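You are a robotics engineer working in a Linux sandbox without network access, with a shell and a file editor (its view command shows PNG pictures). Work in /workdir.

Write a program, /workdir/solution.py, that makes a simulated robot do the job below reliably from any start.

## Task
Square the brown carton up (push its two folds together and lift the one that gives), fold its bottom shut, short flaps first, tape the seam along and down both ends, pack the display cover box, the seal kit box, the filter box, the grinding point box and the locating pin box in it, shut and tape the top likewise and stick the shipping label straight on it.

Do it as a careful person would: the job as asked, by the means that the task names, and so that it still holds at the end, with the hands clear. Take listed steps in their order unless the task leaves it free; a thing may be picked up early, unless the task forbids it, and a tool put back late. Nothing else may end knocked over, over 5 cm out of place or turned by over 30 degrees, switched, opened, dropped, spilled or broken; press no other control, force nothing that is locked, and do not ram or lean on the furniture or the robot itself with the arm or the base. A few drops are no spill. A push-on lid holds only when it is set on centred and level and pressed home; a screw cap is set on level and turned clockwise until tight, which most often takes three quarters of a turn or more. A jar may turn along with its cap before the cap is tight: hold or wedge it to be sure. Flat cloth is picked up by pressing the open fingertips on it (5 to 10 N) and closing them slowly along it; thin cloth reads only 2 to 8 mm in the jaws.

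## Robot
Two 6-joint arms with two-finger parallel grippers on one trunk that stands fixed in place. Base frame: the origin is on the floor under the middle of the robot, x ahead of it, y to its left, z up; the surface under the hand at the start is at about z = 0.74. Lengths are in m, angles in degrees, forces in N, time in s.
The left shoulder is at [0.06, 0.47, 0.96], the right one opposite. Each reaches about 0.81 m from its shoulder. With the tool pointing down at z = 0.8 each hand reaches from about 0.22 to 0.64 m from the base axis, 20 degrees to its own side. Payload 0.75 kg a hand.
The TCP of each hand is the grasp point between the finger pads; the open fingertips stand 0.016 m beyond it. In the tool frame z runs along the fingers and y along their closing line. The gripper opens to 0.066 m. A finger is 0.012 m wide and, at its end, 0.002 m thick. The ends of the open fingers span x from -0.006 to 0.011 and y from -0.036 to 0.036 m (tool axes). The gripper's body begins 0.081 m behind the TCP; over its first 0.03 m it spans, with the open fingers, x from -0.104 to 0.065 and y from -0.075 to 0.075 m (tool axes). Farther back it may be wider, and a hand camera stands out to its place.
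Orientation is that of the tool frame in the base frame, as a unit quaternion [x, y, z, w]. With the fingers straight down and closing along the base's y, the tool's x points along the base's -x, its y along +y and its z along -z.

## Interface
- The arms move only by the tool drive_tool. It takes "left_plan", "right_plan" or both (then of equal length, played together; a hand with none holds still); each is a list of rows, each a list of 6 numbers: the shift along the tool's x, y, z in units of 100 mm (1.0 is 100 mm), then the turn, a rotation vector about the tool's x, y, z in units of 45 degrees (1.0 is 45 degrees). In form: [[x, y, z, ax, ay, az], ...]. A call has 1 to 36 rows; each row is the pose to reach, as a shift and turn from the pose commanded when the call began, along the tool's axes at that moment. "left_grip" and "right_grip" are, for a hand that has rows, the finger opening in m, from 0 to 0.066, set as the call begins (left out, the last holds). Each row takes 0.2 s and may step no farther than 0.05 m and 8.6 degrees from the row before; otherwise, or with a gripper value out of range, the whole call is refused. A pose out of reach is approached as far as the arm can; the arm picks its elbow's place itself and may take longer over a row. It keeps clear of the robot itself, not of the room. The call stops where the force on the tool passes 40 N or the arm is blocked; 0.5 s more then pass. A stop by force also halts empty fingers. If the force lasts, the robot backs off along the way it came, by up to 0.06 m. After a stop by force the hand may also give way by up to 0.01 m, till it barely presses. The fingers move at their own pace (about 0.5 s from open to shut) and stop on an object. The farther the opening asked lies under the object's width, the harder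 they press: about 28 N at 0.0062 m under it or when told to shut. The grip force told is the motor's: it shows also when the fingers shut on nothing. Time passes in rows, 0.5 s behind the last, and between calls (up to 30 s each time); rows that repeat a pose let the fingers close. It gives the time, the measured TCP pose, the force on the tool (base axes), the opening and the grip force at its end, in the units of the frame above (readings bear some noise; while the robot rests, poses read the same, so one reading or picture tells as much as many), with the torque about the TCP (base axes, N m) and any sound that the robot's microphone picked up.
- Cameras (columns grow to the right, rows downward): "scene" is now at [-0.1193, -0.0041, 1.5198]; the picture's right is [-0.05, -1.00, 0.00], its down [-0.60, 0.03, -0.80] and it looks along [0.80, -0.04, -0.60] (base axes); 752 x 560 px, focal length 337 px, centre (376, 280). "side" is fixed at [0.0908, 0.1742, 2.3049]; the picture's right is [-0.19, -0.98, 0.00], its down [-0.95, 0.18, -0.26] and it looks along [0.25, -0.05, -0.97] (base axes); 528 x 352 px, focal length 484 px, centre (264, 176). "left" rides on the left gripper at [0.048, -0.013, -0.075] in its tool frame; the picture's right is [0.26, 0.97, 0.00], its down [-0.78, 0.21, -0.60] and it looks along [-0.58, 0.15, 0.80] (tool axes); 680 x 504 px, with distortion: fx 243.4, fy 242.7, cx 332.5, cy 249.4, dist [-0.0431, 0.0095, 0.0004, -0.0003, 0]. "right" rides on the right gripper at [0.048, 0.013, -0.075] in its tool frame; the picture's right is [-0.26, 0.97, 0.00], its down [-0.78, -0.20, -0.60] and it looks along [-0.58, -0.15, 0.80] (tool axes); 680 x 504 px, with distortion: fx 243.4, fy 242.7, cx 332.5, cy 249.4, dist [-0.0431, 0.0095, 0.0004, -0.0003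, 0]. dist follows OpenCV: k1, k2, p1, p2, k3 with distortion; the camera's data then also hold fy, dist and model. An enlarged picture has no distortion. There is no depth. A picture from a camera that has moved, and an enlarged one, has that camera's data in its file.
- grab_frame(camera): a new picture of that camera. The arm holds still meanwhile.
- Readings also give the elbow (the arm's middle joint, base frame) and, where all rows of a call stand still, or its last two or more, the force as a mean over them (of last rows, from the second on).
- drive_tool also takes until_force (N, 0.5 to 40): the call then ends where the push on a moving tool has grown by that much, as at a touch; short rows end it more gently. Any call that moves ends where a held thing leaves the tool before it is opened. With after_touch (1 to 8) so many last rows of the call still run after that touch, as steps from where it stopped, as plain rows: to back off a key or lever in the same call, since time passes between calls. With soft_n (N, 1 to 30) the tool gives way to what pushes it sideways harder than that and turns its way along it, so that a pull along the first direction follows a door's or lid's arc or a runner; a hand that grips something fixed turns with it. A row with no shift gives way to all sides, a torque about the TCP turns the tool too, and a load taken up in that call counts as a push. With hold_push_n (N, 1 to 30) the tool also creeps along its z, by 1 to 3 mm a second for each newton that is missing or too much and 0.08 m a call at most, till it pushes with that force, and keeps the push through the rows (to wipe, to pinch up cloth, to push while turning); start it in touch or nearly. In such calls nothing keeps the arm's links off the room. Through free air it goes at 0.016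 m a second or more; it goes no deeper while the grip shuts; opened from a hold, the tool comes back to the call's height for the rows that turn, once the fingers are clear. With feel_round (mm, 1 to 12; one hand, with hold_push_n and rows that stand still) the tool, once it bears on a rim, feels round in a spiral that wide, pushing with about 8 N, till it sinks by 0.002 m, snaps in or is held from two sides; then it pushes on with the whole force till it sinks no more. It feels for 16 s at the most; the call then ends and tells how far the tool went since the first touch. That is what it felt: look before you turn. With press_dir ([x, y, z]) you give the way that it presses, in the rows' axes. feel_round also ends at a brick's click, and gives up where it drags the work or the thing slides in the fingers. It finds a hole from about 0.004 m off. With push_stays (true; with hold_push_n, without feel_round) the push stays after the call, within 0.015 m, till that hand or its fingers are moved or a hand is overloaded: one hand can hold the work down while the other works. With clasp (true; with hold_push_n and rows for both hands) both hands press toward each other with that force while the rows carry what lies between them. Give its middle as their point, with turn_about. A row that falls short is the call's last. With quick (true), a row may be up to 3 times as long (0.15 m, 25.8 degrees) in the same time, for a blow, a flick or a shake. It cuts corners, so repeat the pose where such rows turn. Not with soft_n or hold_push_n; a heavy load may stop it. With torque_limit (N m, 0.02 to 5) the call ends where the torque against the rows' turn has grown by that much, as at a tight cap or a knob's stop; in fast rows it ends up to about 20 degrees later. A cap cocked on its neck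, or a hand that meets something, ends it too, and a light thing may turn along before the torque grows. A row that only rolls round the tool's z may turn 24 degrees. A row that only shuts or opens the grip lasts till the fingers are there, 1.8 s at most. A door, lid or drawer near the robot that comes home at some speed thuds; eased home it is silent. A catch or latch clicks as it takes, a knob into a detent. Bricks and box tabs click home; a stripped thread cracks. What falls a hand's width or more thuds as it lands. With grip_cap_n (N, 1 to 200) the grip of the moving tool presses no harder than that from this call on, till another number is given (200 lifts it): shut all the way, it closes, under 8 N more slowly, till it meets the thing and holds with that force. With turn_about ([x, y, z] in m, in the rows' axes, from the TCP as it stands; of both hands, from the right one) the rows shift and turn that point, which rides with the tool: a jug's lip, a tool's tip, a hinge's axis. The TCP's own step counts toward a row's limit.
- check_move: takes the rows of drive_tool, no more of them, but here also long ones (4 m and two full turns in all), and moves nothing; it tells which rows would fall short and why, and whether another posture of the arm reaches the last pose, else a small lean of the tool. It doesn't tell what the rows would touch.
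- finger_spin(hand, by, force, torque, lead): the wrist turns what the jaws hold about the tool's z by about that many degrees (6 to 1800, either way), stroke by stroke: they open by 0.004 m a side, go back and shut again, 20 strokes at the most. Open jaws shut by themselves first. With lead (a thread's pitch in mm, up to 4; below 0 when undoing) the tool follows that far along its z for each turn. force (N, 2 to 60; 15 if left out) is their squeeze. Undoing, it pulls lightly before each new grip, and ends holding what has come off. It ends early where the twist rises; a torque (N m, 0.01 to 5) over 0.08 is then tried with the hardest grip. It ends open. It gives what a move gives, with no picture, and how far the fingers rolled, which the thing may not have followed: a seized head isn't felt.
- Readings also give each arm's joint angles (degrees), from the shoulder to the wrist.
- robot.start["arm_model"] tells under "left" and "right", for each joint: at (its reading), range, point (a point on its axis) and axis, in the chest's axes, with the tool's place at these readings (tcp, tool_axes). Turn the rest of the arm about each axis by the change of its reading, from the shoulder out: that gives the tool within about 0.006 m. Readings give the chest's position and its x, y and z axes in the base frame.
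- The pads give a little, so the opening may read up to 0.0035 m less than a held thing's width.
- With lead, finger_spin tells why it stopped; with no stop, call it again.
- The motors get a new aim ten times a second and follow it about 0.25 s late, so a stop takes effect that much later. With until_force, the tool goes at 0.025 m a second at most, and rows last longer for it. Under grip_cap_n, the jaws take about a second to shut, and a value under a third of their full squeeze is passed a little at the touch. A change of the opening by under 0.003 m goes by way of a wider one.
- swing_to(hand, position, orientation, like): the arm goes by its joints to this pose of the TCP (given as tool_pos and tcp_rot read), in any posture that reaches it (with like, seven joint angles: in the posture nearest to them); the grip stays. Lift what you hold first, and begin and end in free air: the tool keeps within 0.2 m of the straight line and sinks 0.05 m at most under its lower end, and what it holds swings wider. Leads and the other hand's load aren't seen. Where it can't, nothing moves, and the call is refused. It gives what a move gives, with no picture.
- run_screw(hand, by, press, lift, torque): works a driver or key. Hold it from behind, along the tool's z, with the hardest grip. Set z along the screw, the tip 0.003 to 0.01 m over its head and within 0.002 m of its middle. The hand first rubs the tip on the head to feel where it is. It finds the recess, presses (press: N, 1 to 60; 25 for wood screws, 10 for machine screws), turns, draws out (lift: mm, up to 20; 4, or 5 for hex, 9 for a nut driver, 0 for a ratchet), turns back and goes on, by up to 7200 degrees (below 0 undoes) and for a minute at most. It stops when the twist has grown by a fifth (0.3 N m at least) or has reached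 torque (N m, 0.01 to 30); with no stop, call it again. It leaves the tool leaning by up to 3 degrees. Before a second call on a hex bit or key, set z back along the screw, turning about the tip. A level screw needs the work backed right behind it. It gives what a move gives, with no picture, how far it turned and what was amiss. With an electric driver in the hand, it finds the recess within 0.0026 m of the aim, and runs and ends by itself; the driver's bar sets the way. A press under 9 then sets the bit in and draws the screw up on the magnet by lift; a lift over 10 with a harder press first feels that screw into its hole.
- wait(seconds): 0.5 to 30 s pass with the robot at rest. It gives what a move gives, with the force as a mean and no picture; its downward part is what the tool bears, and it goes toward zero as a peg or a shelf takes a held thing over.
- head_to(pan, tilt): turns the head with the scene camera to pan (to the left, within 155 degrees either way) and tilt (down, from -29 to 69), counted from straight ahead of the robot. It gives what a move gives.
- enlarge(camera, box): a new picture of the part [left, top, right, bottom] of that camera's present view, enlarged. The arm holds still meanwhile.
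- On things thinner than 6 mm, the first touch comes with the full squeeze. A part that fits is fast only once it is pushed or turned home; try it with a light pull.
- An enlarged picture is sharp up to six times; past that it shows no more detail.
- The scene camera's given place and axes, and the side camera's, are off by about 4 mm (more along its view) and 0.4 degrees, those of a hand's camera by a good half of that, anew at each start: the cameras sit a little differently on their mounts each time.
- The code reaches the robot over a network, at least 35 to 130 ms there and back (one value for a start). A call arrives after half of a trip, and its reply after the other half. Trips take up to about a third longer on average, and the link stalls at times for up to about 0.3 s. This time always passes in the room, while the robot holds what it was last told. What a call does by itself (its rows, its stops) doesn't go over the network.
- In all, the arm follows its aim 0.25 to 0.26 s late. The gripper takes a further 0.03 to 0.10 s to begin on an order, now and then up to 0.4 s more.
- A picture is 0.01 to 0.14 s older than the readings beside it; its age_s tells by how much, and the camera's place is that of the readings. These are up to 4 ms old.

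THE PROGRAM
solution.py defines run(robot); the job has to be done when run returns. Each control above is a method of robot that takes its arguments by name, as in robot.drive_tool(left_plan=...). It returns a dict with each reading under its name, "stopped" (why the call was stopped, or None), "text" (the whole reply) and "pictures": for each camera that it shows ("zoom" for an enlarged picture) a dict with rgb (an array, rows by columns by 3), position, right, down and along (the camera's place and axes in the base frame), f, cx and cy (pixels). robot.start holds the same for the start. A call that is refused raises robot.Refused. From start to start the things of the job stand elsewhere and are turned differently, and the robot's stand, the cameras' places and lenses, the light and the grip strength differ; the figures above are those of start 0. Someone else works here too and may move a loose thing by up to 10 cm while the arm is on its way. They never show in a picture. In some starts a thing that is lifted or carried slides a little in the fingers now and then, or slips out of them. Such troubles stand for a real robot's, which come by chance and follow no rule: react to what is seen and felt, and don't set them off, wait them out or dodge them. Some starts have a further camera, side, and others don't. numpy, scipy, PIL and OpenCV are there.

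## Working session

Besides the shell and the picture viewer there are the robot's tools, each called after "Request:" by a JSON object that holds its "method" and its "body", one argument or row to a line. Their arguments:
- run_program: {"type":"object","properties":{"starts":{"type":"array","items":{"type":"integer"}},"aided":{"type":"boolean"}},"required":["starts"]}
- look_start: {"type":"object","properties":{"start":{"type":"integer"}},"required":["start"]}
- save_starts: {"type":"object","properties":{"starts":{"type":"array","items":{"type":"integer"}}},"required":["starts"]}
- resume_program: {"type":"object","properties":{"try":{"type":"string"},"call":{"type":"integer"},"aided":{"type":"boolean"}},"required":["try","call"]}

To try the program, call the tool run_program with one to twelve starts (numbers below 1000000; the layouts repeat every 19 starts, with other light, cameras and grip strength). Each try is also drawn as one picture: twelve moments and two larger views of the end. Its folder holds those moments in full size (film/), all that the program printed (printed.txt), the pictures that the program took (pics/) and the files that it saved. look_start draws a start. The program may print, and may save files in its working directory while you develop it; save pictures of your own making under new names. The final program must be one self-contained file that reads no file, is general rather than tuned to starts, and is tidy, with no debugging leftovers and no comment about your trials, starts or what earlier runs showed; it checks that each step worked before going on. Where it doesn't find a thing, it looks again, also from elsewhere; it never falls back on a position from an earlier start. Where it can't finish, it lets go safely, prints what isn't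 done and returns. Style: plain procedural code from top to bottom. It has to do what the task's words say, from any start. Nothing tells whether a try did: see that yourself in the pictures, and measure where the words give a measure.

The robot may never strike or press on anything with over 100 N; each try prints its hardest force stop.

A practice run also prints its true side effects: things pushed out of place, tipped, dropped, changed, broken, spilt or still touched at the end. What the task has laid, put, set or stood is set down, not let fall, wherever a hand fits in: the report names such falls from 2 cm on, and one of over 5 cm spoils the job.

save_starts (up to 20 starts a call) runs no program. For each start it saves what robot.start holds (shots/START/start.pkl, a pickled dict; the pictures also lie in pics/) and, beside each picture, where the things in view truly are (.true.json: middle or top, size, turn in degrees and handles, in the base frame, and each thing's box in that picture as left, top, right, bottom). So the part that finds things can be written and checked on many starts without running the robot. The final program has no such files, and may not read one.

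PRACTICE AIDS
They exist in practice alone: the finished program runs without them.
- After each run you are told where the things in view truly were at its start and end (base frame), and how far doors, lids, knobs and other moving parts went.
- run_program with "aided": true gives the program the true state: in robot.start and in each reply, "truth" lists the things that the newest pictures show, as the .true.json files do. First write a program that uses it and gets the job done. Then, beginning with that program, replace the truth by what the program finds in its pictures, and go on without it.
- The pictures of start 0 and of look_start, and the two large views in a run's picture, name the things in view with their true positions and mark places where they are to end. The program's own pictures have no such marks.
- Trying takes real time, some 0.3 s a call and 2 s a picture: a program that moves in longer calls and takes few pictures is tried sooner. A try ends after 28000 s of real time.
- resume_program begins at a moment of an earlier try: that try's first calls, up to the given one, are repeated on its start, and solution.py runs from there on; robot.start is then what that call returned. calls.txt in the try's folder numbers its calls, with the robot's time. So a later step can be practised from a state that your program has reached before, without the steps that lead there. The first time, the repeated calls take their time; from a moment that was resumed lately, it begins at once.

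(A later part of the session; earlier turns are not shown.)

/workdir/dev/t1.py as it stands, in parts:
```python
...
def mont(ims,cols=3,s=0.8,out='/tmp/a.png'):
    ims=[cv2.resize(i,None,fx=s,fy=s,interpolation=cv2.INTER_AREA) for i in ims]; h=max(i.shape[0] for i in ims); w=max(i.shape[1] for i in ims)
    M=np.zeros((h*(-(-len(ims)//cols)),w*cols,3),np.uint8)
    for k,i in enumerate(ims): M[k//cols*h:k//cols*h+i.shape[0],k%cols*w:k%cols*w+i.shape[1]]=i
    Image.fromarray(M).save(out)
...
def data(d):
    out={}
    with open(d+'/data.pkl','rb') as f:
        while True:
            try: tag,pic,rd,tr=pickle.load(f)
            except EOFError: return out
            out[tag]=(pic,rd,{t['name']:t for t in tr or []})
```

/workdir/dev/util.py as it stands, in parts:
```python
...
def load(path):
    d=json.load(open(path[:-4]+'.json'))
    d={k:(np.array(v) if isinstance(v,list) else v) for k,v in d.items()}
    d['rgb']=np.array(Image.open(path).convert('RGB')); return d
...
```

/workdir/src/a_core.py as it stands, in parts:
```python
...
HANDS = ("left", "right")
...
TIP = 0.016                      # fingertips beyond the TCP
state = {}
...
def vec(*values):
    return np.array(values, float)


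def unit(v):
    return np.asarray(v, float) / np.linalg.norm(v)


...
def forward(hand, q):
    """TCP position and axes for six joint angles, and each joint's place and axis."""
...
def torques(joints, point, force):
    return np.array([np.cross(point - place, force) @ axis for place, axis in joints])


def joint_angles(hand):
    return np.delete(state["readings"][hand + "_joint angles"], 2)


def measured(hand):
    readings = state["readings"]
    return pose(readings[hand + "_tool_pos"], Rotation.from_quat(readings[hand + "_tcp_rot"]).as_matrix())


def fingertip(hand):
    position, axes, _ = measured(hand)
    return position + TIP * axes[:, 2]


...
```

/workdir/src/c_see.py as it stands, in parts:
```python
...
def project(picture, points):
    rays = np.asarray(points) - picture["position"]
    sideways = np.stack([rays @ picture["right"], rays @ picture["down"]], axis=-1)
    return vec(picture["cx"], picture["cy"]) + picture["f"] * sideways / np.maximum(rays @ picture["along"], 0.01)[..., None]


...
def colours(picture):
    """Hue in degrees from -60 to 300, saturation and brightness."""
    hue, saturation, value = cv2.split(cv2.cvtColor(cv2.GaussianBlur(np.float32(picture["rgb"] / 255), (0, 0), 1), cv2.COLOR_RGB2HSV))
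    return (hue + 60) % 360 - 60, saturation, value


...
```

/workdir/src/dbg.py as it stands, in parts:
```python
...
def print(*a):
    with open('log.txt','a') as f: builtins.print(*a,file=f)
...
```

Request:
{"method": "run_program", "body": {
  "starts": [2,3,5,9],
  "aided": true
}}

```text
start 2: the program ran to its end; ended at 101 s after 142 calls; force stops 0; side effects: none; picture: runs/053_start2/film.png
truly, at the start (base frame, m): brown carton middle [0.465, 0.125, 0.742], turned -90.0 degrees; display cover box middle [0.344, 0.31, 0.752], turned -98.0 degrees; brown carton inside top [0.42, 0.125, 0.818], turned -90.0 degrees; seal kit box middle [0.67, 0.221, 0.752], turned -18.0 degrees; filter box middle [0.489, 0.428, 0.758], turned -147.0 degrees; grinding point box middle [0.357, 0.568, 0.751], turned 152.0 degrees; locating pin box middle [0.484, -0.443, 0.754], turned -180.0 degrees; shipping label middle [0.6, 0.37, 0.815], turned -90.0 degrees; brown carton back bottom flap middle [0.376, -0.025, 0.751], turned to 0.0 degrees (shut 90.0, open 0.0); brown carton back wall middle [0.465, -0.025, 0.751], turned to 178.0 degrees (shut 90.0, open 0.0); brown carton front bottom flap middle [0.376, 0.125, 0.742], turned to 0.0 degrees (shut 90.0, open 0.0); brown carton left bottom flap middle [0.38, 0.16, 0.748], turned to 0.0 degrees (shut 90.0, open 0.0); brown carton left wall middle [0.465, 0.16, 0.748], turned to 2.0 degrees (shut 90.0, open 0.0); brown carton back top flap middle [0.554, -0.025, 0.751], turned to 0.0 degrees (shut 90.0, open 0.0); label feeder middle [0.626, 0.37, 0.777], turned -90.0 degrees; brown carton front top flap middle [0.554, 0.125, 0.742], turned to 0.0 degrees (shut 90.0, open 0.0)
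truly, at the end (base frame, m): brown carton middle [0.465, 0.125, 0.742], turned -90.0 degrees; display cover box middle [0.344, 0.31, 0.752], turned -98.0 degrees; brown carton inside top [0.42, 0.125, 0.818], turned -90.0 degrees; seal kit box middle [0.67, 0.221, 0.752], turned -18.0 degrees; filter box middle [0.489, 0.428, 0.758], turned -147.0 degrees; grinding point box middle [0.357, 0.568, 0.751], turned 152.0 degrees; locating pin box middle [0.484, -0.443, 0.754], turned -180.0 degrees; shipping label middle [0.6, 0.37, 0.815], turned -90.0 degrees; brown carton left bottom flap middle [0.38, 0.16, 0.748], turned to 0.0 degrees (shut 90.0, open 0.0); red tape gun middle [0.489, -0.276, 0.769], turned 10.0 degrees; brown carton front bottom flap middle [0.376, 0.125, 0.742], turned to 0.0 degrees (shut 90.0, open 0.0); brown carton left wall middle [0.465, 0.16, 0.748], turned to 2.0 degrees (shut 90.0, open 0.0); label feeder middle [0.626, 0.37, 0.777], turned -90.0 degrees; brown carton right bottom flap middle [0.38, -0.06, 0.744], turned to -0.0 degrees (shut 90.0, open 0.0); brown carton left top flap middle [0.55, 0.16, 0.748], turned to 0.0 degrees (shut 90.0, open 0.0); brown carton back bottom flap middle [0.376, -0.025, 0.751], turned to 0.0 degrees (shut 90.0, open 0.0)
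truly, parts that move: brown carton back bottom flap turns from 90 (shut) to 0 (open) degrees: 0 at the start, 0 to 0 on the way, 0 at the end; brown carton back wall turns from 90 (shut) to 0 (open) degrees: 178 at the start, 178 to 178 on the way, 178 at the end; brown carton front bottom flap turns from 90 (shut) to 0 (open) degrees: 0 at the start, 0 to 0 on the way, 0 at the end; brown carton left bottom flap turns from 90 (shut) to 0 (open) degrees: 0 at the start, 0 to 0 on the way, 0 at the end; brown carton left wall turns from 90 (shut) to 0 (open) degrees: 2 at the start, 2 to 2 on the way, 2 at the end; brown carton back top flap turns from 90 (shut) to 0 (open) degrees: 0 at the start, 0 to 0 on the way, 0 at the end; brown carton front top flap turns from 90 (shut) to 0 (open) degrees: 0 at the start, 0 to 0 on the way, 0 at the end; brown carton left top flap turns from 90 (shut) to 0 (open) degrees: 0 at the start, 0 to 0 on the way, 0 at the end

start 3: the program ran to its end; ended at 101 s after 142 calls; force stops 0; side effects: none; picture: runs/053_start3/film.png
truly, at the start (base frame, m): brown carton middle [0.462, 0.083, 0.742], turned -81.0 degrees; display cover box middle [0.542, 0.396, 0.752], turned 148.0 degrees; brown carton inside top [0.418, 0.076, 0.818], turned -81.0 degrees; seal kit box middle [0.595, 0.288, 0.752], turned -13.0 degrees; filter box middle [0.68, 0.16, 0.758], turned 85.0 degrees; grinding point box middle [0.583, 0.532, 0.751], turned -148.0 degrees; locating pin box middle [0.517, -0.459, 0.754], turned -40.0 degrees; shipping label middle [0.709, 0.371, 0.815], turned -80.0 degrees; brown carton back bottom flap middle [0.396, -0.079, 0.751], turned to 0.0 degrees (shut 90.0, open 0.0); brown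 carton back wall middle [0.484, -0.065, 0.751], turned to 178.0 degrees (shut 90.0, open 0.0); brown carton front bottom flap middle [0.374, 0.07, 0.742], turned to 0.0 degrees (shut 90.0, open 0.0); brown carton left bottom flap middle [0.373, 0.105, 0.748], turned to 0.0 degrees (shut 90.0, open 0.0); brown carton left wall middle [0.456, 0.118, 0.748], turned to 2.0 degrees (shut 90.0, open 0.0); brown carton back top flap middle [0.572, -0.052, 0.751], turned to 0.0 degrees (shut 90.0, open 0.0); brown carton left top flap middle [0.54, 0.13, 0.748], turned to 0.0 degrees (shut 90.0, open 0.0); brown carton front top flap middle [0.55, 0.096, 0.742], turned to 0.0 degrees (shut 90.0, open 0.0)
truly, at the end (base frame, m): brown carton middle [0.462, 0.083, 0.742], turned -81.0 degrees; display cover box middle [0.542, 0.396, 0.752], turned 148.0 degrees; brown carton inside top [0.418, 0.076, 0.818], turned -81.0 degrees; seal kit box middle [0.595, 0.288, 0.752], turned -13.0 degrees; filter box middle [0.68, 0.16, 0.758], turned 85.0 degrees; grinding point box middle [0.583, 0.532, 0.751], turned -148.0 degrees; locating pin box middle [0.517, -0.459, 0.754], turned -40.0 degrees; shipping label middle [0.709, 0.371, 0.815], turned -80.0 degrees; brown carton left bottom flap middle [0.373, 0.105, 0.748], turned to 0.0 degrees (shut 90.0, open 0.0); brown carton right bottom flap middle [0.406, -0.113, 0.744], turned to -0.0 degrees (shut 90.0, open 0.0); brown carton left wall middle [0.456, 0.118, 0.748], turned to 2.0 degrees (shut 90.0, open 0.0); brown carton back bottom flap middle [0.396, -0.079, 0.751], turned to 0.0 degrees (shut 90.0, open 0.0); brown carton front bottom flap middle [0.374, 0.07, 0.742], turned to 0.0 degrees (shut 90.0, open 0.0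); brown carton right wall middle [0.49, -0.1, 0.744], turned to 2.0 degrees (shut 90.0, open 0.0); red tape gun middle [0.609, -0.262, 0.769], turned -10.0 degrees; brown carton left top flap middle [0.54, 0.13, 0.748], turned to 0.0 degrees (shut 90.0, open 0.0)
truly, parts that move: brown carton back bottom flap turns from 90 (shut) to 0 (open) degrees: 0 at the start, 0 to 0 on the way, 0 at the end; brown carton back wall turns from 90 (shut) to 0 (open) degrees: 178 at the start, 178 to 178 on the way, 178 at the end; brown carton front bottom flap turns from 90 (shut) to 0 (open) degrees: 0 at the start, 0 to 0 on the way, 0 at the end; brown carton left bottom flap turns from 90 (shut) to 0 (open) degrees: 0 at the start, 0 to 0 on the way, 0 at the end; brown carton left wall turns from 90 (shut) to 0 (open) degrees: 2 at the start, 2 to 2 on the way, 2 at the end; brown carton back top flap turns from 90 (shut) to 0 (open) degrees: 0 at the start, 0 to 0 on the way, 0 at the end; brown carton left top flap turns from 90 (shut) to 0 (open) degrees: 0 at the start, 0 to 0 on the way, 0 at the end; brown carton front top flap turns from 90 (shut) to 0 (open) degrees: 0 at the start, 0 to 0 on the way, 0 at the end

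start 5: the program ran to its end; ended at 107 s after 142 calls; force stops 0; side effects: none; picture: runs/053_start5/film.png
truly, at the start (base frame, m): brown carton middle [0.395, 0.077, 0.742], turned -82.0 degrees; display cover box middle [0.472, 0.318, 0.752], turned -164.0 degrees; brown carton inside top [0.351, 0.07, 0.818], turned -82.0 degrees; seal kit box middle [0.377, 0.444, 0.752], turned 110.0 degrees; filter box middle [0.346, 0.322, 0.758], turned 103.0 degrees; grinding point box middle [0.402, 0.533, 0.751], turned 24.0 degrees; locating pin box middle [0.341, -0.448, 0.754], turned -9.0 degrees; shipping label middle [0.682, 0.29, 0.815], turned -117.0 degrees; brown carton back bottom flap middle [0.328, -0.084, 0.751], turned to 0.0 degrees (shut 90.0, open 0.0); brown carton back wall middle [0.416, -0.072, 0.751], turned to 178.0 degrees (shut 90.0, open 0.0); brown carton front bottom flap middle [0.307, 0.064, 0.742], turned to 0.0 degrees (shut 90.0, open 0.0); brown carton left bottom flap middle [0.306, 0.099, 0.748], turned to 0.0 degrees (shut 90.0, open 0.0); brown carton left wall middle [0.39, 0.111, 0.748], turned to 2.0 degrees (shut 90.0, open 0.0); brown carton back top flap middle [0.504, -0.059, 0.751], turned to 0.0 degrees (shut 90.0, open 0.0); brown carton front top flap middle [0.483, 0.09, 0.742], turned to 0.0 degrees (shut 90.0, open 0.0); brown carton left top flap middle [0.474, 0.124, 0.748], turned to 0.0 degrees (shut 90.0, open 0.0)
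truly, at the end (base frame, m): brown carton middle [0.395, 0.077, 0.742], turned -82.0 degrees; display cover box middle [0.472, 0.318, 0.752], turned -164.0 degrees; brown carton inside top [0.351, 0.07, 0.818], turned -82.0 degrees; seal kit box middle [0.377, 0.444, 0.752], turned 110.0 degrees; filter box middle [0.346, 0.322, 0.758], turned 103.0 degrees; grinding point box middle [0.402, 0.533, 0.751], turned 24.0 degrees; locating pin box middle [0.341, -0.448, 0.754], turned -9.0 degrees; shipping label middle [0.682, 0.29, 0.815], turned -117.0 degrees; red tape gun middle [0.53, -0.292, 0.769], turned -7.0 degrees; brown carton left bottom flap middle [0.306, 0.099, 0.748], turned to 0.0 degrees (shut 90.0, open 0.0); brown carton left wall middle [0.39, 0.111, 0.748], turned to 2.0 degrees (shut 90.0, open 0.0); brown carton right bottom flap middle [0.337, -0.119, 0.744], turned to -0.0 degrees (shut 90.0, open 0.0); brown carton back bottom flap middle [0.328, -0.084, 0.751], turned to 0.0 degrees (shut 90.0, open 0.0); brown carton front bottom flap middle [0.307, 0.064, 0.742], turned to 0.0 degrees (shut 90.0, open 0.0); brown carton left top flap middle [0.474, 0.124, 0.748], turned to 0.0 degrees (shut 90.0, open 0.0); brown carton right wall middle [0.422, -0.107, 0.744], turned to 2.0 degrees (shut 90.0, open 0.0)
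truly, parts that move: brown carton back bottom flap turns from 90 (shut) to 0 (open) degrees: 0 at the start, 0 to 0 on the way, 0 at the end; brown carton back wall turns from 90 (shut) to 0 (open) degrees: 178 at the start, 178 to 178 on the way, 178 at the end; brown carton front bottom flap turns from 90 (shut) to 0 (open) degrees: 0 at the start, 0 to 0 on the way, 0 at the end; brown carton left bottom flap turns from 90 (shut) to 0 (open) degrees: 0 at the start, 0 to 0 on the way, 0 at the end; brown carton left wall turns from 90 (shut) to 0 (open) degrees: 2 at the start, 2 to 2 on the way, 2 at the end; brown carton back top flap turns from 90 (shut) to 0 (open) degrees: 0 at the start, 0 to 0 on the way, 0 at the end; brown carton front top flap turns from 90 (shut) to 0 (open) degrees: 0 at the start, 0 to 0 on the way, 0 at the end; brown carton left top flap turns from 90 (shut) to 0 (open) degrees: 0 at the start, 0 to 0 on the way, 0 at the end

start 9: the program ran to its end; ended at 110 s after 142 calls; force stops 0; side effects: none; picture: runs/053_start9/film.png
truly, at the start (base frame, m): brown carton middle [0.365, 0.125, 0.742], turned -90.0 degrees; display cover box middle [0.272, 0.505, 0.752], turned -140.0 degrees; brown carton inside top [0.32, 0.125, 0.818], turned -90.0 degrees; seal kit box middle [0.482, 0.479, 0.752], turned 111.0 degrees; filter box middle [0.377, 0.296, 0.758], turned -62.0 degrees; grinding point box middle [0.383, 0.47, 0.751], turned 166.0 degrees; locating pin box middle [0.348, -0.465, 0.754], turned 28.0 degrees; shipping label middle [0.5, 0.37, 0.815], turned -90.0 degrees; brown carton back bottom flap middle [0.276, -0.025, 0.751], turned to 0.0 degrees (shut 90.0, open 0.0); brown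 carton back wall middle [0.365, -0.025, 0.751], turned to 178.0 degrees (shut 90.0, open 0.0); brown carton front bottom flap middle [0.276, 0.125, 0.742], turned to 0.0 degrees (shut 90.0, open 0.0); label feeder middle [0.526, 0.37, 0.777], turned -90.0 degrees; brown carton left bottom flap middle [0.28, 0.16, 0.748], turned to 0.0 degrees (shut 90.0, open 0.0); brown carton back top flap middle [0.454, -0.025, 0.751], turned to 0.0 degrees (shut 90.0, open 0.0); brown carton left wall middle [0.365, 0.16, 0.748], turned to 2.0 degrees (shut 90.0, open 0.0); brown carton front top flap middle [0.454, 0.125, 0.742], turned to 0.0 degrees (shut 90.0, open 0.0)
truly, at the end (base frame, m): brown carton middle [0.365, 0.125, 0.742], turned -90.0 degrees; display cover box middle [0.272, 0.505, 0.752], turned -140.0 degrees; brown carton inside top [0.32, 0.125, 0.818], turned -90.0 degrees; seal kit box middle [0.482, 0.479, 0.752], turned 111.0 degrees; filter box middle [0.377, 0.296, 0.758], turned -62.0 degrees; grinding point box middle [0.383, 0.47, 0.751], turned 166.0 degrees; locating pin box middle [0.348, -0.465, 0.754], turned 28.0 degrees; shipping label middle [0.5, 0.37, 0.815], turned -90.0 degrees; red tape gun middle [0.389, -0.276, 0.769], turned 10.0 degrees; brown carton left bottom flap middle [0.28, 0.16, 0.748], turned to 0.0 degrees (shut 90.0, open 0.0); label feeder middle [0.526, 0.37, 0.777], turned -90.0 degrees; brown carton left wall middle [0.365, 0.16, 0.748], turned to 2.0 degrees (shut 90.0, open 0.0); brown carton front bottom flap middle [0.276, 0.125, 0.742], turned to 0.0 degrees (shut 90.0, open 0.0); brown carton left top flap middle [0.45, 0.16, 0.748], turned to 0.0 degrees (shut 90.0, open 0.0); brown carton front top flap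 middle [0.454, 0.125, 0.742], turned to 0.0 degrees (shut 90.0, open 0.0); brown carton right bottom flap middle [0.28, -0.06, 0.744], turned to -0.0 degrees (shut 90.0, open 0.0)
truly, parts that move: brown carton back bottom flap turns from 90 (shut) to 0 (open) degrees: 0 at the start, 0 to 0 on the way, 0 at the end; brown carton back wall turns from 90 (shut) to 0 (open) degrees: 178 at the start, 178 to 178 on the way, 178 at the end; brown carton front bottom flap turns from 90 (shut) to 0 (open) degrees: 0 at the start, 0 to 0 on the way, 0 at the end; brown carton left bottom flap turns from 90 (shut) to 0 (open) degrees: 0 at the start, 0 to 0 on the way, 0 at the end; brown carton back top flap turns from 90 (shut) to 0 (open) degrees: 0 at the start, 0 to 0 on the way, 0 at the end; brown carton left wall turns from 90 (shut) to 0 (open) degrees: 2 at the start, 2 to 2 on the way, 2 at the end; brown carton front top flap turns from 90 (shut) to 0 (open) degrees: 0 at the start, 0 to 0 on the way, 0 at the end; brown carton left top flap turns from 90 (shut) to 0 (open) degrees: 0 at the start, 0 to 0 on the way, 0 at the end
```

```bash
cd /workdir; cat runs/053_*/log.txt; cat > /tmp/v.py <<'EOF'
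exec(open('/workdir/dev/t1.py').read())
D=data('/workdir/runs/053_start2'); ims=[]
for k in range(0,22,2):
  for h in ('right',):
    pic,rd,_=D['tip %s %d'%(h,k)]; state['readings']=rd; im=pic['rgb'].copy(); u=project(pic,fingertip(h))
    cv2.circle(im,(int(u[0]),int(u[1])),4,(0,255,255),-1); ims.append(im)
pic,rd,_=D['tip left 3']; state['readings']=rd; im=pic['rgb'].copy(); u=project(pic,fingertip('left')); cv2.circle(im,(int(u[0]),int(u[1])),4,(0,255,255),-1); ims.append(im)
mont(ims,4,0.5)
EOF
python3 /tmp/v.py
```

```text
cat: 'runs/053_*/log.txt': No such file or directory
```

View /tmp/a.png

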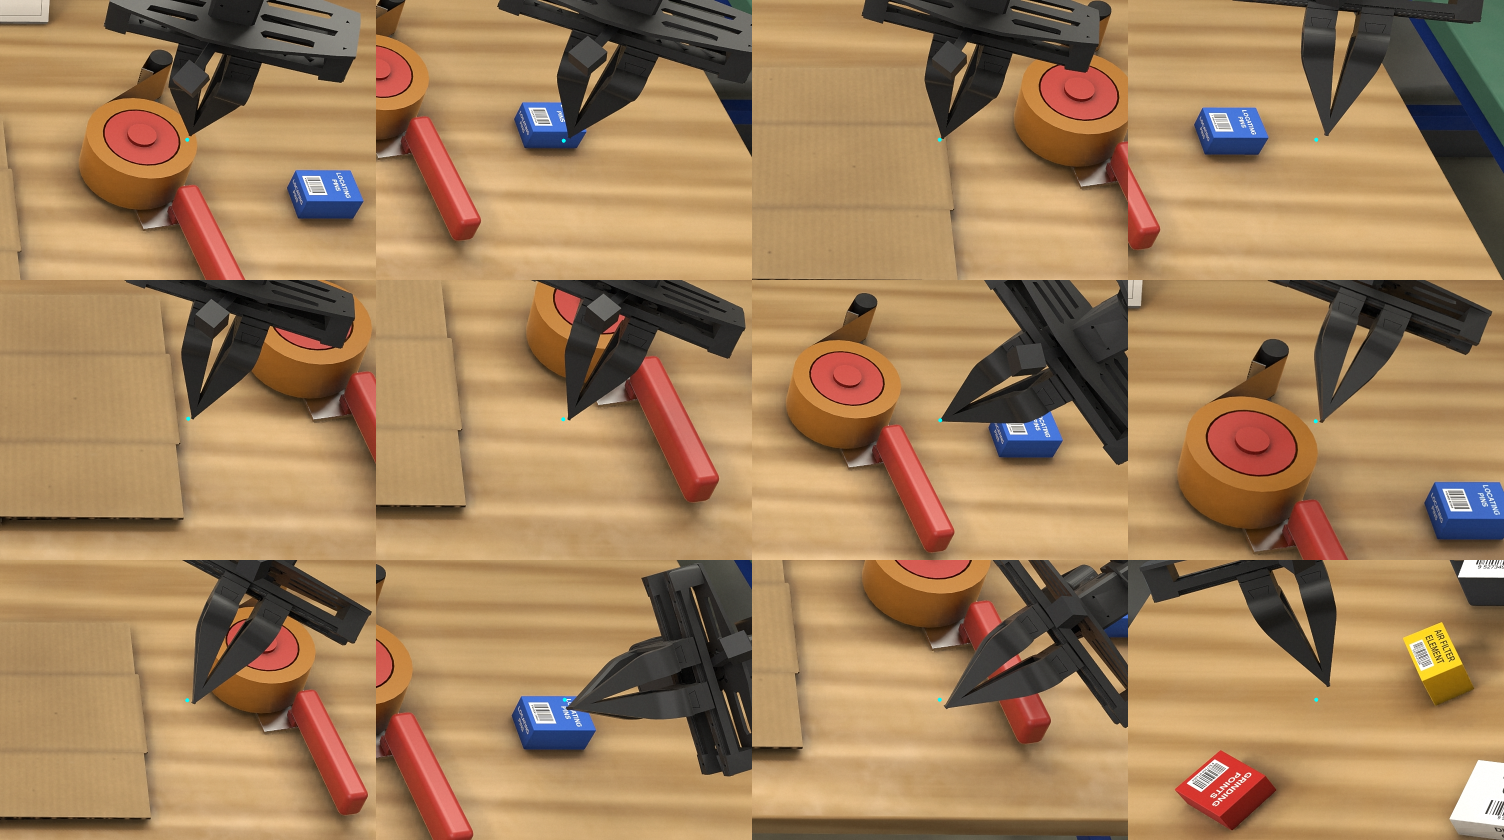

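```bash
cd /workdir; cat > /tmp/v.py <<'EOF'
exec(open('/workdir/dev/t1.py').read())
def tip_pixel(picture, hand):
    tip, axes, (_, saturation, value) = fingertip(hand), measured(hand)[1], colours(picture)
    dark = np.float32((value < 0.55 * np.percentile(value, 80)) & (saturation * value < 0.12))
    wedge = np.array([(x, side * y, -back) for back, y, xs in ((0, 0.0012, (-0.004, 0.004)), (0.02, 0.009, (-0.009, 0.011)))
                      for x in xs for side in (-1, 1)])
    corners = project(picture, tip + wedge @ axes.T) - project(picture, tip)
    r = 70
    inside = cv2.fillConvexPoly(np.zeros((2 * r + 1, 2 * r + 1), np.uint8), cv2.convexHull(np.int32(np.round((corners + r) * 16))), 1, shift=4) > 0
    behind = unit(corners[4:].mean(axis=0)); 
    offsets = np.dstack(np.meshgrid(np.arange(-r, r + 1), np.arange(-r, r + 1)))
    near = offsets @ behind < (corners[4:] @ behind).min()
    inside &= near
    halo = ndimage.binary_dilation(inside, iterations=9) & ~inside & near
    score = cv2.filter2D(dark, -1, np.float32(inside / inside.sum() - halo / halo.sum()), borderType=cv2.BORDER_CONSTANT)
    score = cv2.GaussianBlur(score,(0,0),1)
    _, best, _, pixel = cv2.minMaxLoc(score)
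    return vec(*pixel) + 0.5, best
out={}
for s in (2,3,5,9):
    D=data('/workdir/runs/053_start%d'%s); ims=[]; rows=[]
    for k in range(22):
      for h in HANDS:
        pic,rd,_=D['tip %s %d'%(h,k)]; state['readings']=rd; im=pic['rgb'].copy(); u,b=tip_pixel(pic,h)
        rows.append((h,k,u,b,{kk:v for kk,v in pic.items() if kk!='rgb'},joint_angles(h),measured(h)))
        cv2.circle(im,(int(u[0]),int(u[1])),2,(0,255,255),-1); c=np.clip(u.astype(int),60,[690,500]); ims.append(im[c[1]-60:c[1]+60,c[0]-60:c[0]+60])
    out[s]=rows; print(s,np.round([r[3] for r in rows],2))
    if s==5: mont(ims,11,1.1)
pickle.dump(out,open('/tmp/tips.pkl','wb'))
EOF
python3 /tmp/v.py
```

```text
2 [0.72 0.9  0.87 0.89 0.88 0.88 0.88 0.89 0.89 0.9  0.59 0.89 0.87 0.88 0.88 0.89 0.9  0.9  0.88 0.87 0.89 0.89 0.88 0.89 0.9  0.9  0.89 0.9  0.54 0.84 0.87 0.9  0.87 0.87 0.88 0.83 0.88 0.84 0.87
 0.85 0.86 0.85 0.89 0.9 ]
3 [0.88 0.85 0.89 0.85 0.9  0.85 0.9  0.86 0.89 0.87 0.89 0.87 0.89 0.86 0.9  0.84 0.9  0.89 0.89 0.85 0.9  0.88 0.89 0.87 0.86 0.89 0.9  0.88 0.89 0.85 0.9  0.84 0.89 0.83 0.89 0.85 0.88 0.85 0.89
 0.83 0.88 0.81 0.9  0.87]
5 [0.89 0.83 0.89 0.83 0.91 0.86 0.88 0.84 0.91 0.85 0.9  0.86 0.86 0.79 0.86 0.83 0.91 0.86 0.85 0.81 0.9  0.86 0.89 0.85 0.9  0.88 0.9  0.86 0.87 0.79 0.87 0.81 0.85 0.77 0.85 0.77 0.87 0.74 0.85
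 0.75 0.84 0.81 0.89 0.86]
9 [0.72 0.71 0.77 0.89 0.66 0.9  0.88 0.89 0.9  0.9  0.88 0.9  0.85 0.85 0.86 0.86 0.9  0.9  0.85 0.86 0.91 0.9  0.89 0.89 0.89 0.9  0.9  0.91 0.53 0.86 0.87 0.86 0.84 0.85 0.87 0.87 0.85 0.88 0.86
 0.86 0.81 0.85 0.87 0.89]
```

View /tmp/a.png

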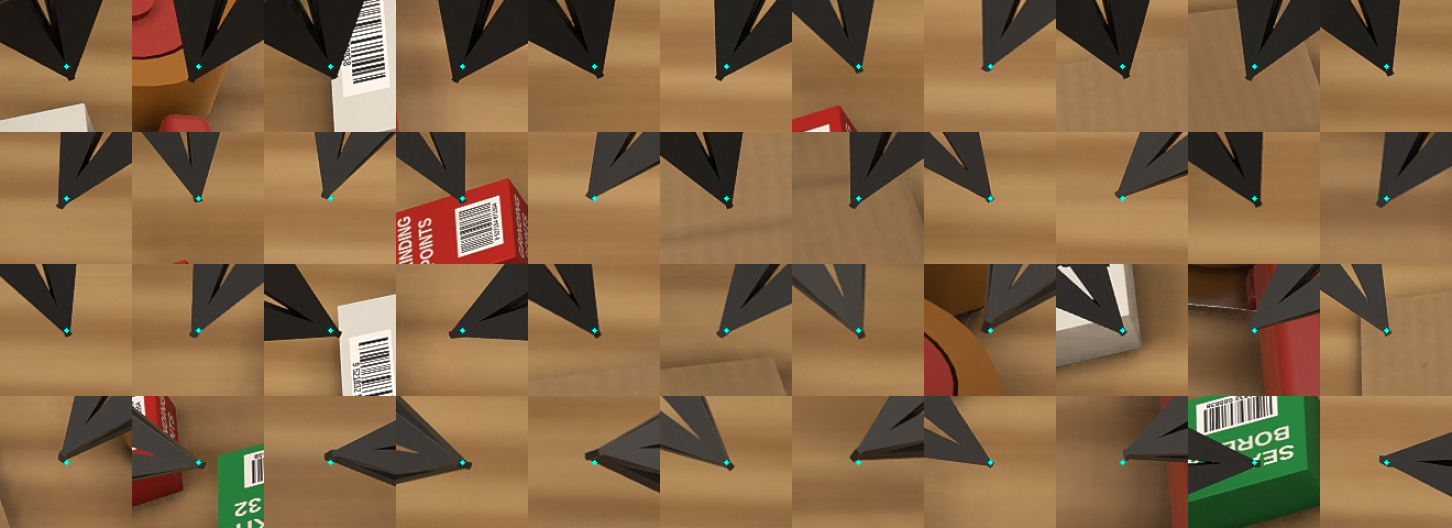

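```bash
cd /workdir; sed -i 's/    return vec(\*pixel) + 0.5, best/    pts=np.argwhere(dark>0)[:,::-1]; pts=pts[np.linalg.norm(pts-pixel,axis=1)<18]; lead=-pts@behind; end=pts[lead>lead.max()-4].mean(axis=0)\n    return end+0.5, best/' /tmp/v.py; sed -i 's/((0, 0.0012, (-0.004, 0.004)), (0.02, 0.009, (-0.009, 0.011)))/((0, 0.001, (-0.002, 0.002)), (0.02, 0.008, (-0.007, 0.007)))/' /tmp/v.py; python3 /tmp/v.py >/dev/null
cat > /tmp/f.py <<'EOF'
exec(open('/workdir/dev/t1.py').read())
out=pickle.load(open('/tmp/tips.pkl','rb'))
def pred(h,q,meas,dq,flex):
    p0,R0,J=forward(h,q); lever=torques(J,p0,Z)
    p1,R1,_=forward(h,q+dq+flex*lever)
    return meas[0]+TIP*meas[1][:,2]+(p1+TIP*R1[:,2])-(p0+TIP*R0[:,2])
def res(rows,cam,dq,flex,tip):
    r=[]
    for h,k,u,b,pic,q,meas in rows:
        if b<0.65: continue
        P=pred(h,q,meas,dq[h],flex)+meas[1]@tip
        ax=np.column_stack([pic['right'],pic['down'],pic['along']]); Rr=Rotation.from_rotvec(cam[3:],degrees=True).as_matrix(); a2=ax@Rr
        p2=dict(pic,position=pic['position']+ax@cam[:3],right=a2[:,0],down=a2[:,1],along=a2[:,2])
        r.append((project(p2,P)-u)*((P-pic['position'])@pic['along'])/pic['f'])
    return np.array(r)
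S=list(out)
for name,useflex in (('offsets',0),('offsets+flex',1)):
    def unpack(x,i):
        y=x[9+18*i:9+18*(i+1)]; return y[:6]*vec(.004,.004,.008,.4,.4,.4),{'left':y[6:12]*2,'right':y[12:]*2},x[:6]*10*useflex,x[6:9]*0.003
    def F(x): return np.concatenate([res(out[s],*unpack(x,i)).ravel()/0.001 for i,s in enumerate(S)]+[x])
    r=optimize.least_squares(F,np.zeros(9+18*len(S)),loss='soft_l1',f_scale=2,max_nfev=12)
    print(name,'flex',unpack(r.x,0)[2].round(2),'tip',unpack(r.x,0)[3])
    for i,s in enumerate(S):
        cam,dq,fl,tip=unpack(r.x,i); e=res(out[s],cam,dq,fl,tip); e0=res(out[s],cam*0,{h:np.zeros(6) for h in HANDS},fl*0,tip*0)
        print(s,'rms0 %.1f rms %.1f max %.1f'%(1000*np.sqrt((e0**2).sum(1).mean()),1000*np.sqrt((e**2).sum(1).mean()),1000*np.linalg.norm(e,axis=1).max()),'cam',cam.round(3),'L',dq['left'].round(1),'R',dq['right'].round(1))
EOF
time python3 /tmp/f.py
```

```text
offsets flex [0. 0. 0. 0. 0. 0.] tip [ 0.0058  0.0002 -0.0006]
2 rms0 15.0 rms 11.9 max 77.1 cam [ 0.002  0.004 -0.001 -0.148 -0.299 -0.19 ] L [-0.1 -0.5 -0.   1.3 -0.7 -0. ] R [ 1.   0.1 -0.2 -2.9  0.1 -0. ]
3 rms0 13.0 rms 1.3 max 5.4 cam [-0.003  0.002  0.005 -0.347 -0.157 -0.11 ] L [-0.   0.2 -0.1  0.4 -0.7  0. ] R [-1.4  0.1 -0.   3.3  0.2 -0. ]
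5 rms0 14.8 rms 0.8 max 2.3 cam [-0.008 -0.001  0.001  0.48   0.288  0.453] L [ 0.7  0.   0.1 -1.8 -1.5 -0. ] R [-2.6 -0.5  0.3  6.3 -0.2  0. ]
9 rms0 16.5 rms 14.1 max 91.1 cam [ 0.005 -0.002 -0.002  0.275 -0.106 -0.197] L [ 0.2 -0.2  0.   0.1 -0.4  0. ] R [ 0.2  0.   0.  -0.4 -0.2  0. ]
offsets+flex flex [ 0.    0.25  0.41 -0.47 -1.78 -0.  ] tip [ 0.0056  0.0008 -0.0009]
2 rms0 15.0 rms 11.9 max 76.9 cam [-0.     0.002 -0.001 -0.204 -0.185 -0.103] L [-0.1 -0.4 -0.4  1.4 -0.2 -0. ] R [ 1.   0.2 -0.2 -2.9  0.4  0. ]
3 rms0 13.0 rms 1.3 max 5.5 cam [-0.002  0.002  0.003 -0.19  -0.225 -0.033] L [ 0.1  0.1 -0.4  0.5 -0.3 -0. ] R [-1.4 -0.  -0.2  3.2  0.7  0. ]
5 rms0 14.8 rms 1.1 max 3.0 cam [-0.003 -0.003  0.002  0.317 -0.038  0.38 ] L [ 0.6  0.4  0.2 -1.6 -1.6 -0. ] R [-2.5 -0.3  0.3  6.2  0.3  0. ]
9 rms0 16.5 rms 14.1 max 91.1 cam [ 0.002 -0.002 -0.001  0.224  0.084 -0.193] L [ 0.2  0.1  0.   0.3 -0.2  0. ] R [ 0.2  0.3  0.2 -0.4 -0.1  0. ]
real	2m29.385s
user	2m20.991s
sys	0m0.186s
```

View /tmp/a.png

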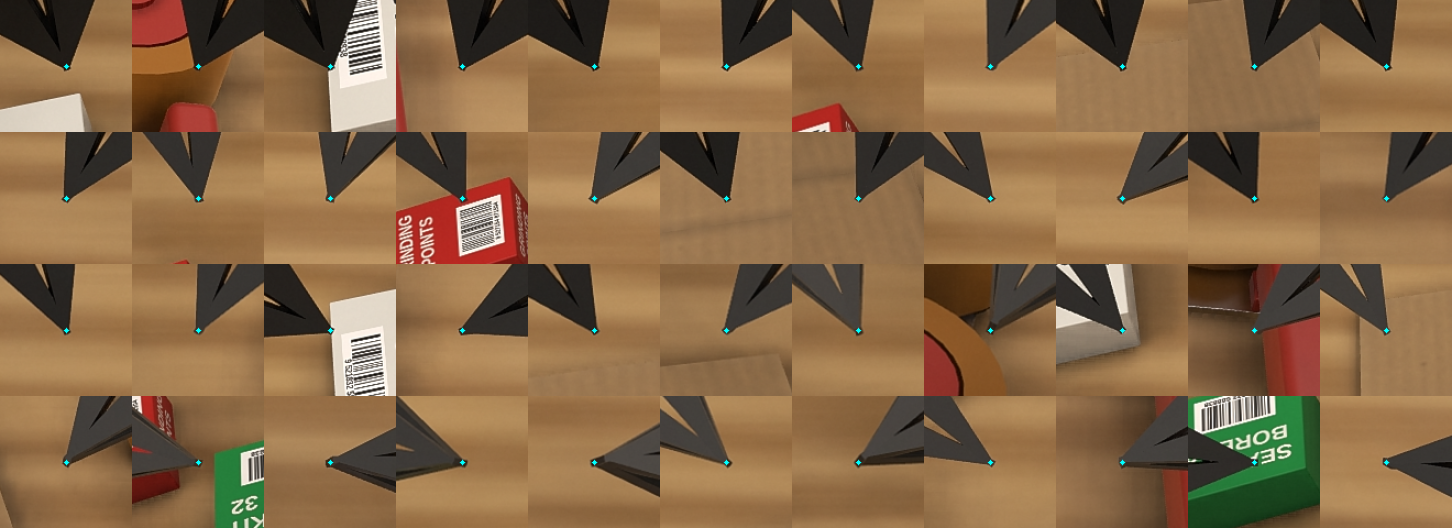

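```bash
cd /workdir; for r in 021 024 025 030; do echo "#### $r"; f=$(ls runs/${r}_start2/solution.py); awk '/^def run/{p=1} p' $f | cut -c1-260 | head -60; done; awk '/^def run/{exit} {print}' runs/021_start2/solution.py | grep -v '^RESUME' | tail -30 | cut -c1-220
```

```text
#### 021
def run(robot):
    robot=init(robot)
    x=0.465
    RR=rot(X,30)@D; RL=rot(X,-35)@D
    sw('right',tip([x,-0.14,0.88],RR)); sw('left',tip([x,0.25,0.88],RL)); head(0,55)
    move(left=S['cmd']['left'],right=S['cmd']['right'],left_grip=0,right_grip=0.03)
    off={'left':A(0,0,0.003),'right':A(0,0,0.004)}
    goto(right=tip([x,-0.136,0.77],RR),left=tip([x,0.246,0.76],RL),n=1); brief('over')
    C=A(0.44,0.03,0.82)
    P={}; R={'left':RL,'right':RR}
    def go(F,n=2,tag='',see=True,u=None,**kw):
        if u is None: u=unit(P['left']-P['right'])
        for i in range(n):
            r=move(**{h:loaded(h,tip(P[h],R[h]),F*u*(1 if h=='right' else -1),off[h]) for h in P},step=0.015,**kw)
            for h in P: off[h]+=(P[h]-tipof(h))*A(0.5,0,0.5)*(F>10)
        brief('%s F%d'%(tag,F))
        if see: zoom(C,0.2); cart()
    def at(a,ax,ay,tilt,w,left=True):
        R['right']=rot(X,tilt)@D; z=R['right'][:,2]; y=R['right'][:,1]
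        c=A(ax,ay-0.22-0.15*np.cos(np.radians(a)),0.7435+0.15*np.sin(np.radians(a)))
        if a<30: P['right']=c+0.006*z+(w/2-0.0035)*y
        else:
            d1=A(0,1,0); d2=A(0,np.cos(np.radians(a)),-np.sin(np.radians(a)))
            n1=Z; n2=A(0,-np.sin(np.radians(a)),-np.cos(np.radians(a)))
            v=np.linalg.solve([n1[1:],n2[1:]],[0.0035-w/2*y@n1,0.0035+w/2*y@n2]); P['right']=c+A(0,*v)
        if left: P['left']=A(ax,ay+0.003,0.742)
        else: P.pop('left',None)
    at(2,x,0.235,30,0.03); go(0,2,see=False); go(10,1,see=False); go(22,2); mark('pinch')
    for a in (8,14,22): at(a,x,0.235,30,0.03); go(22,1,a,a>15)
    at(45,0.45,0.21,35,0.02); go(10,1,45,right_grip=0.02)
    at(65,0.43,0.16,42,0.02); go(6,1,65)
    at(82,0.41,0.11,45,0.02); go(6,1,82); mark('up')
    down=lambda a:A(0,np.cos(np.radians(a)),-np.sin(np.radians(a)))
    go(8,1,82,u=down(82)*0+A(0,0.1,-1),see=False) if 0 else None
    at(85,0.41,0.11,45,0.02,False); go(8,1,85,False,u=down(85))
    rel('left',A(0,0.05,0.2))
    for top in (100,120):
        for a in (90,100,110,120):
            if a<=top: at(a,0.41,0.11,45,0.02,False); go(8,1,a,a==top,u=down(a))
        mark(top)
        for a in (top-15,top-30): at(a,0.41,0.11,45,0.02,False); go(4,1,a,False,u=down(a))
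        P['right']+=A(0,-0.012,0.012); go(0,1,'off',u=Z)
        at(a,0.41,0.11,45,0.02,False); go(4,1,a,False,u=down(a))
    P['right']+=A(0,-0.03,0.03); go(0,1,'off',u=Z)
    note(robot.wait(seconds=20)); zoom(C,0.22); cart()
    mark('end')
#### 024
def run(robot):
    robot=init(robot)
    C=A(0.44,0.03,0.82)
    def see(t=''): brief(t); zoom(C,0.2); cart()
    a0=114
    f=lambda a:A(0,-0.15*np.cos(np.radians(a)),0.15*np.sin(np.radians(a)))
    def to(a):
        nonlocal a0
        p,R=S['cmd']['right']; move(right=[(p+f(t)-f(a0),R) for t in np.linspace(a0,a,2+int(abs(a-a0)/6))[1:]]); a0=a
    for a in (126,138,150): to(a); see(a)
    mark('over')
    for a in (130,110,90): to(a); see(a)
    rel('right',A(0,-0.012,0.02)); see('off')
    rel('right',A(0,-0.04,0.03)); see('off'); mark('end')
#### 025
def run(robot):
    robot=init(robot)
    C=A(0.44,0.03,0.85)
    def see(t=''): brief(t); zoom(C,0.22); cart()
    a0=137
    f=lambda a:A(0,-0.15*np.cos(np.radians(a)),0.15*np.sin(np.radians(a)))
    def to(a):
        nonlocal a0
        p,R=S['cmd']['right']; move(right=[(p+f(t)-f(a0),R) for t in np.linspace(a0,a,2+int(abs(a-a0)/6))[1:]]); a0=a
    rel('right',A(0,-0.01,0.008)); brief()
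    note(robot.wait(seconds=10))
    to(95); see()
    rel('right',A(0,-0.04,0.04)); see('off')
    t=thing('brown carton'); Cc=A(*t['centre'])+0.0765*Z; l=-rot(Z,t['yaw'])@X; w=np.cross(l,Z)
    Cc=Cc-0.02*w
    H=('left','right')
    P=lambda C,l,e,b,sq:{h:clamp_pose(h,C,l,e,b,sq) for h in H}
    for h,p in P(Cc,l,w,30,0).items(): print(h,p[1].round(2),ik(h,p))
    g=P(Cc+0.08*Z,l,w,30,-0.04)
    for h in H: sw(h,g[h])
    goto(**P(Cc,l,w,30,-0.015),left_grip=0.04,right_grip=0.04); see('pre'); mark('pre')
    off={h:S['cmd'][h][0]-P(Cc,l,w,30,-0.015)[h][0] for h in H}; print(off)
    def L(C,l,e,b,F=6):
        return {h:loaded(h,p,F*l*(-1 if h=='left' else 1),off[h]*Z) for h,p in P(C,l,e,b,0).items()}
    def path(ws,**kw): return move(**{h:[w[h] for w in ws] for h in H},**kw)
    path([L(Cc,l,w,30)],step=0.008); see('clamped')
    Cm=A(0.41,0.0,0.94)
    path([L(Cm,Y,X,30)],step=0.02); see('up')
    path([L(Cm,Y,rot(Y,a)@X,30*np.cos(np.radians(a))) for a in range(10,91,10)]); see('turned'); rep()
    path([L(A(0.41,0,0.887),Y,-Z,0)],step=0.01); see('down')
    path([L(A(0.41,0,0.887),Y,-Z,0,-8)],step=0.01); both(0.03*Y,-0.03*Y); see('free'); truth()
    mark('end')
#### 030
def run(robot):
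    robot=init(robot)
    C,l=A(0.409,0.007,0),A(0.0698,0.9976,0); w=np.cross(l,Z)
    move(left=(A(0.35,0.25,1.05),D))
    R=rot(w,15)@frame(-Z,y=w); G=C-w*0.073+0.98*Z
    move(right=(G+0.07*Z,R),right_grip=0.04); goto(right=(G,R)); grip('right',0)
    yaw=np.degrees(np.arctan2(l[1],l[0])); turn=165-yaw; T=A(0.40,-0.05,0)
    p0,R0=S['cmd']['right']; p0=p0-0.012*Z
    move(right=[(C+(T-C)*k+rot(Z,turn*k)@(p0-C),rot(Z,turn*k)@R0) for k in np.linspace(0,1,13)[1:]])
    grip('right',0.04); rel('right',[0,-0.0,0.07]); see('off'); mark('yawed')
    C,t=box(); w=np.cross(Z,-t); Cc=C+0.917*Z
    Q=lambda a,**k:{'left':flap_pose('left',Cc,w,0.075,a,**k),'right':flap_pose('right',Cc,-w,0.075,a,**k)}
    g=Q(0,gap=0.04)
    path([{h:(g[h][0]+0.09*Z,g[h][1]) for h in H},g],left_grip=0,right_grip=0)
    path([Q(a,up=np.interp(a,[0,90],[0.006,0.0])) for a in range(0,91,15)],step=0.015); see(90)
    C,t=box(); w=np.cross(Z,-t); C=C+0.921*Z
    RL=aim(np.degrees(np.arctan2(-t[1],-t[0]))-40,50); PL=C+0.075*t
    rel('left',0.05*Z+0.02*w)
    goto(left=tip(PL+0.05*Z+0.02*w,RL),left_grip=0.066)
    off=S['cmd']['left'][0]-tip(PL+0.05*Z+0.02*w,RL)[0]
    move(left=loaded('left',tip(PL,RL),-12*Z,off),step=0.015); see('press',(0.42,-0.08,0.9),0.25)
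    rel('right',0.1*Z-0.1*Y); mark('pressed')
    u=rot(Z,10)@X; v=np.cross(Z,u); Hh=A(0.4,-0.309,0.769)
    R=frame(-Z,y=v); P=Hh+u*0.045+A(0,0,-0.005)
    goto(right=(P+Z*0.07,R),right_grip=0.05); goto(right=(P,R),n=2)
    grip('right',0); rep('grip','right'); S['holding']=True
    p=S['cmd']['right'][0]; N=p+u*0.197
    move(right=[(N+rot(v,a)@(p-N)*(1+a/1500),R) for a in range(0,36,5)],step=0.02); rep('up','right')
    rel('right',[-0.03,0,0.1],step=0.02); zoom(A(0.5,-0.28,0.92),0.2); gun_true('lifted'); mark('lifted')
    p=S['cmd']['right'][0]
    move(right=(p+0.06*Z,rot(Z,-100)@D),step=0.02)
    C,t=box() if thing('brown carton inside') else (C*[1,1,0],t); print(C,t)
    T=gun_pose(C-0.16*t+0.88*Z,t,90,50,A(0.035,0,-0.008))
    move(right=(T[0]-0.15*Y,T[1]),step=0.02)
    goto(right=T,step=0.02); rep('pre','right'); zoom(A(0.5,-0.05,0.98),0.2); gun_true('pre'); cart(); print(box()); mark('pre')
    dd=min(d,a+b-1e-4)
    up=np.arctan2(w[2],r)+np.arccos(np.clip((a*a+dd*dd-b*b)/(2*a*dd),-1,1))
    q2=np.arctan2(0.3,0.0595)-up
    fore=np.arctan2(w[2],r)-np.arccos(np.clip((b*b+dd*dd-a*a)/(2*b*dd),-1,1))
    q4=-fore-q2+np.pi/2
    W=(_Rz(q1)@_Ry(-fore)).T@R@_R0.T
    q6=np.arccos(np.clip(W[0,0],-1,1)); q5=np.arctan2(W[1,0],-W[2,0]); q7=np.arctan2(W[0,1],W[0,2])
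    wrap=lambda x:(x+np.pi)%(2*np.pi)-np.pi
    return np.degrees([q1,q2,0,q4,q5,q6,q7]),np.degrees([q1,q2,0,q4,wrap(q5+np.pi),-q6,wrap(q7+np.pi)]),d
def jac(h,q):
    q=np.array(q,float); p,R,_,_=fk(h,q); J=[]
    for i in (0,1,3,4,5,6):
        d=q.copy(); d[i]+=1e-3; p2,R2,_,_=fk(h,d)
        J.append(np.r_[p2-p,Rot.from_matrix(R2@R.T).as_rotvec()]/np.radians(1e-3))
    return np.array(J).T
def near(h,pose,q):
    a,b,_=ik(h,pose); q=np.asarray(q,float)
    return a if abs((a[4]-q[4]+180)%360-180)<90 else b
KJ=np.array([78,260,210,70,130,25.])
def give(h,pose,F,at=None):
    """command offset (dp, dR) that makes the tool at `pose` push with F"""
    q=near(h,pose,S['last'][h+'_joint angles']); J=jac(h,q)
    T=np.zeros(3) if at is None else np.cross(np.asarray(at)-pose[0],F)
    d=J@(J.T@np.r_[F,T]/KJ)
    return d[:3],Rot.from_rotvec(d[3:]).as_matrix()
def loaded(h,pose,F,off=np.zeros(3)):
    dp,dR=give(h,pose,F,pose[0]+0.016*pose[1][:,2]); return pose[0]+dp+off,dR@pose[1]
def tipof(h): p,R=meas(h); return p+0.016*R[:,2]
def brief(tag=''):
    print(tag,*['%s %s F%s'%(h[0],tipof(h).round(4),np.round(S['last'][h+'_force'])) for h in('left','right')])
```

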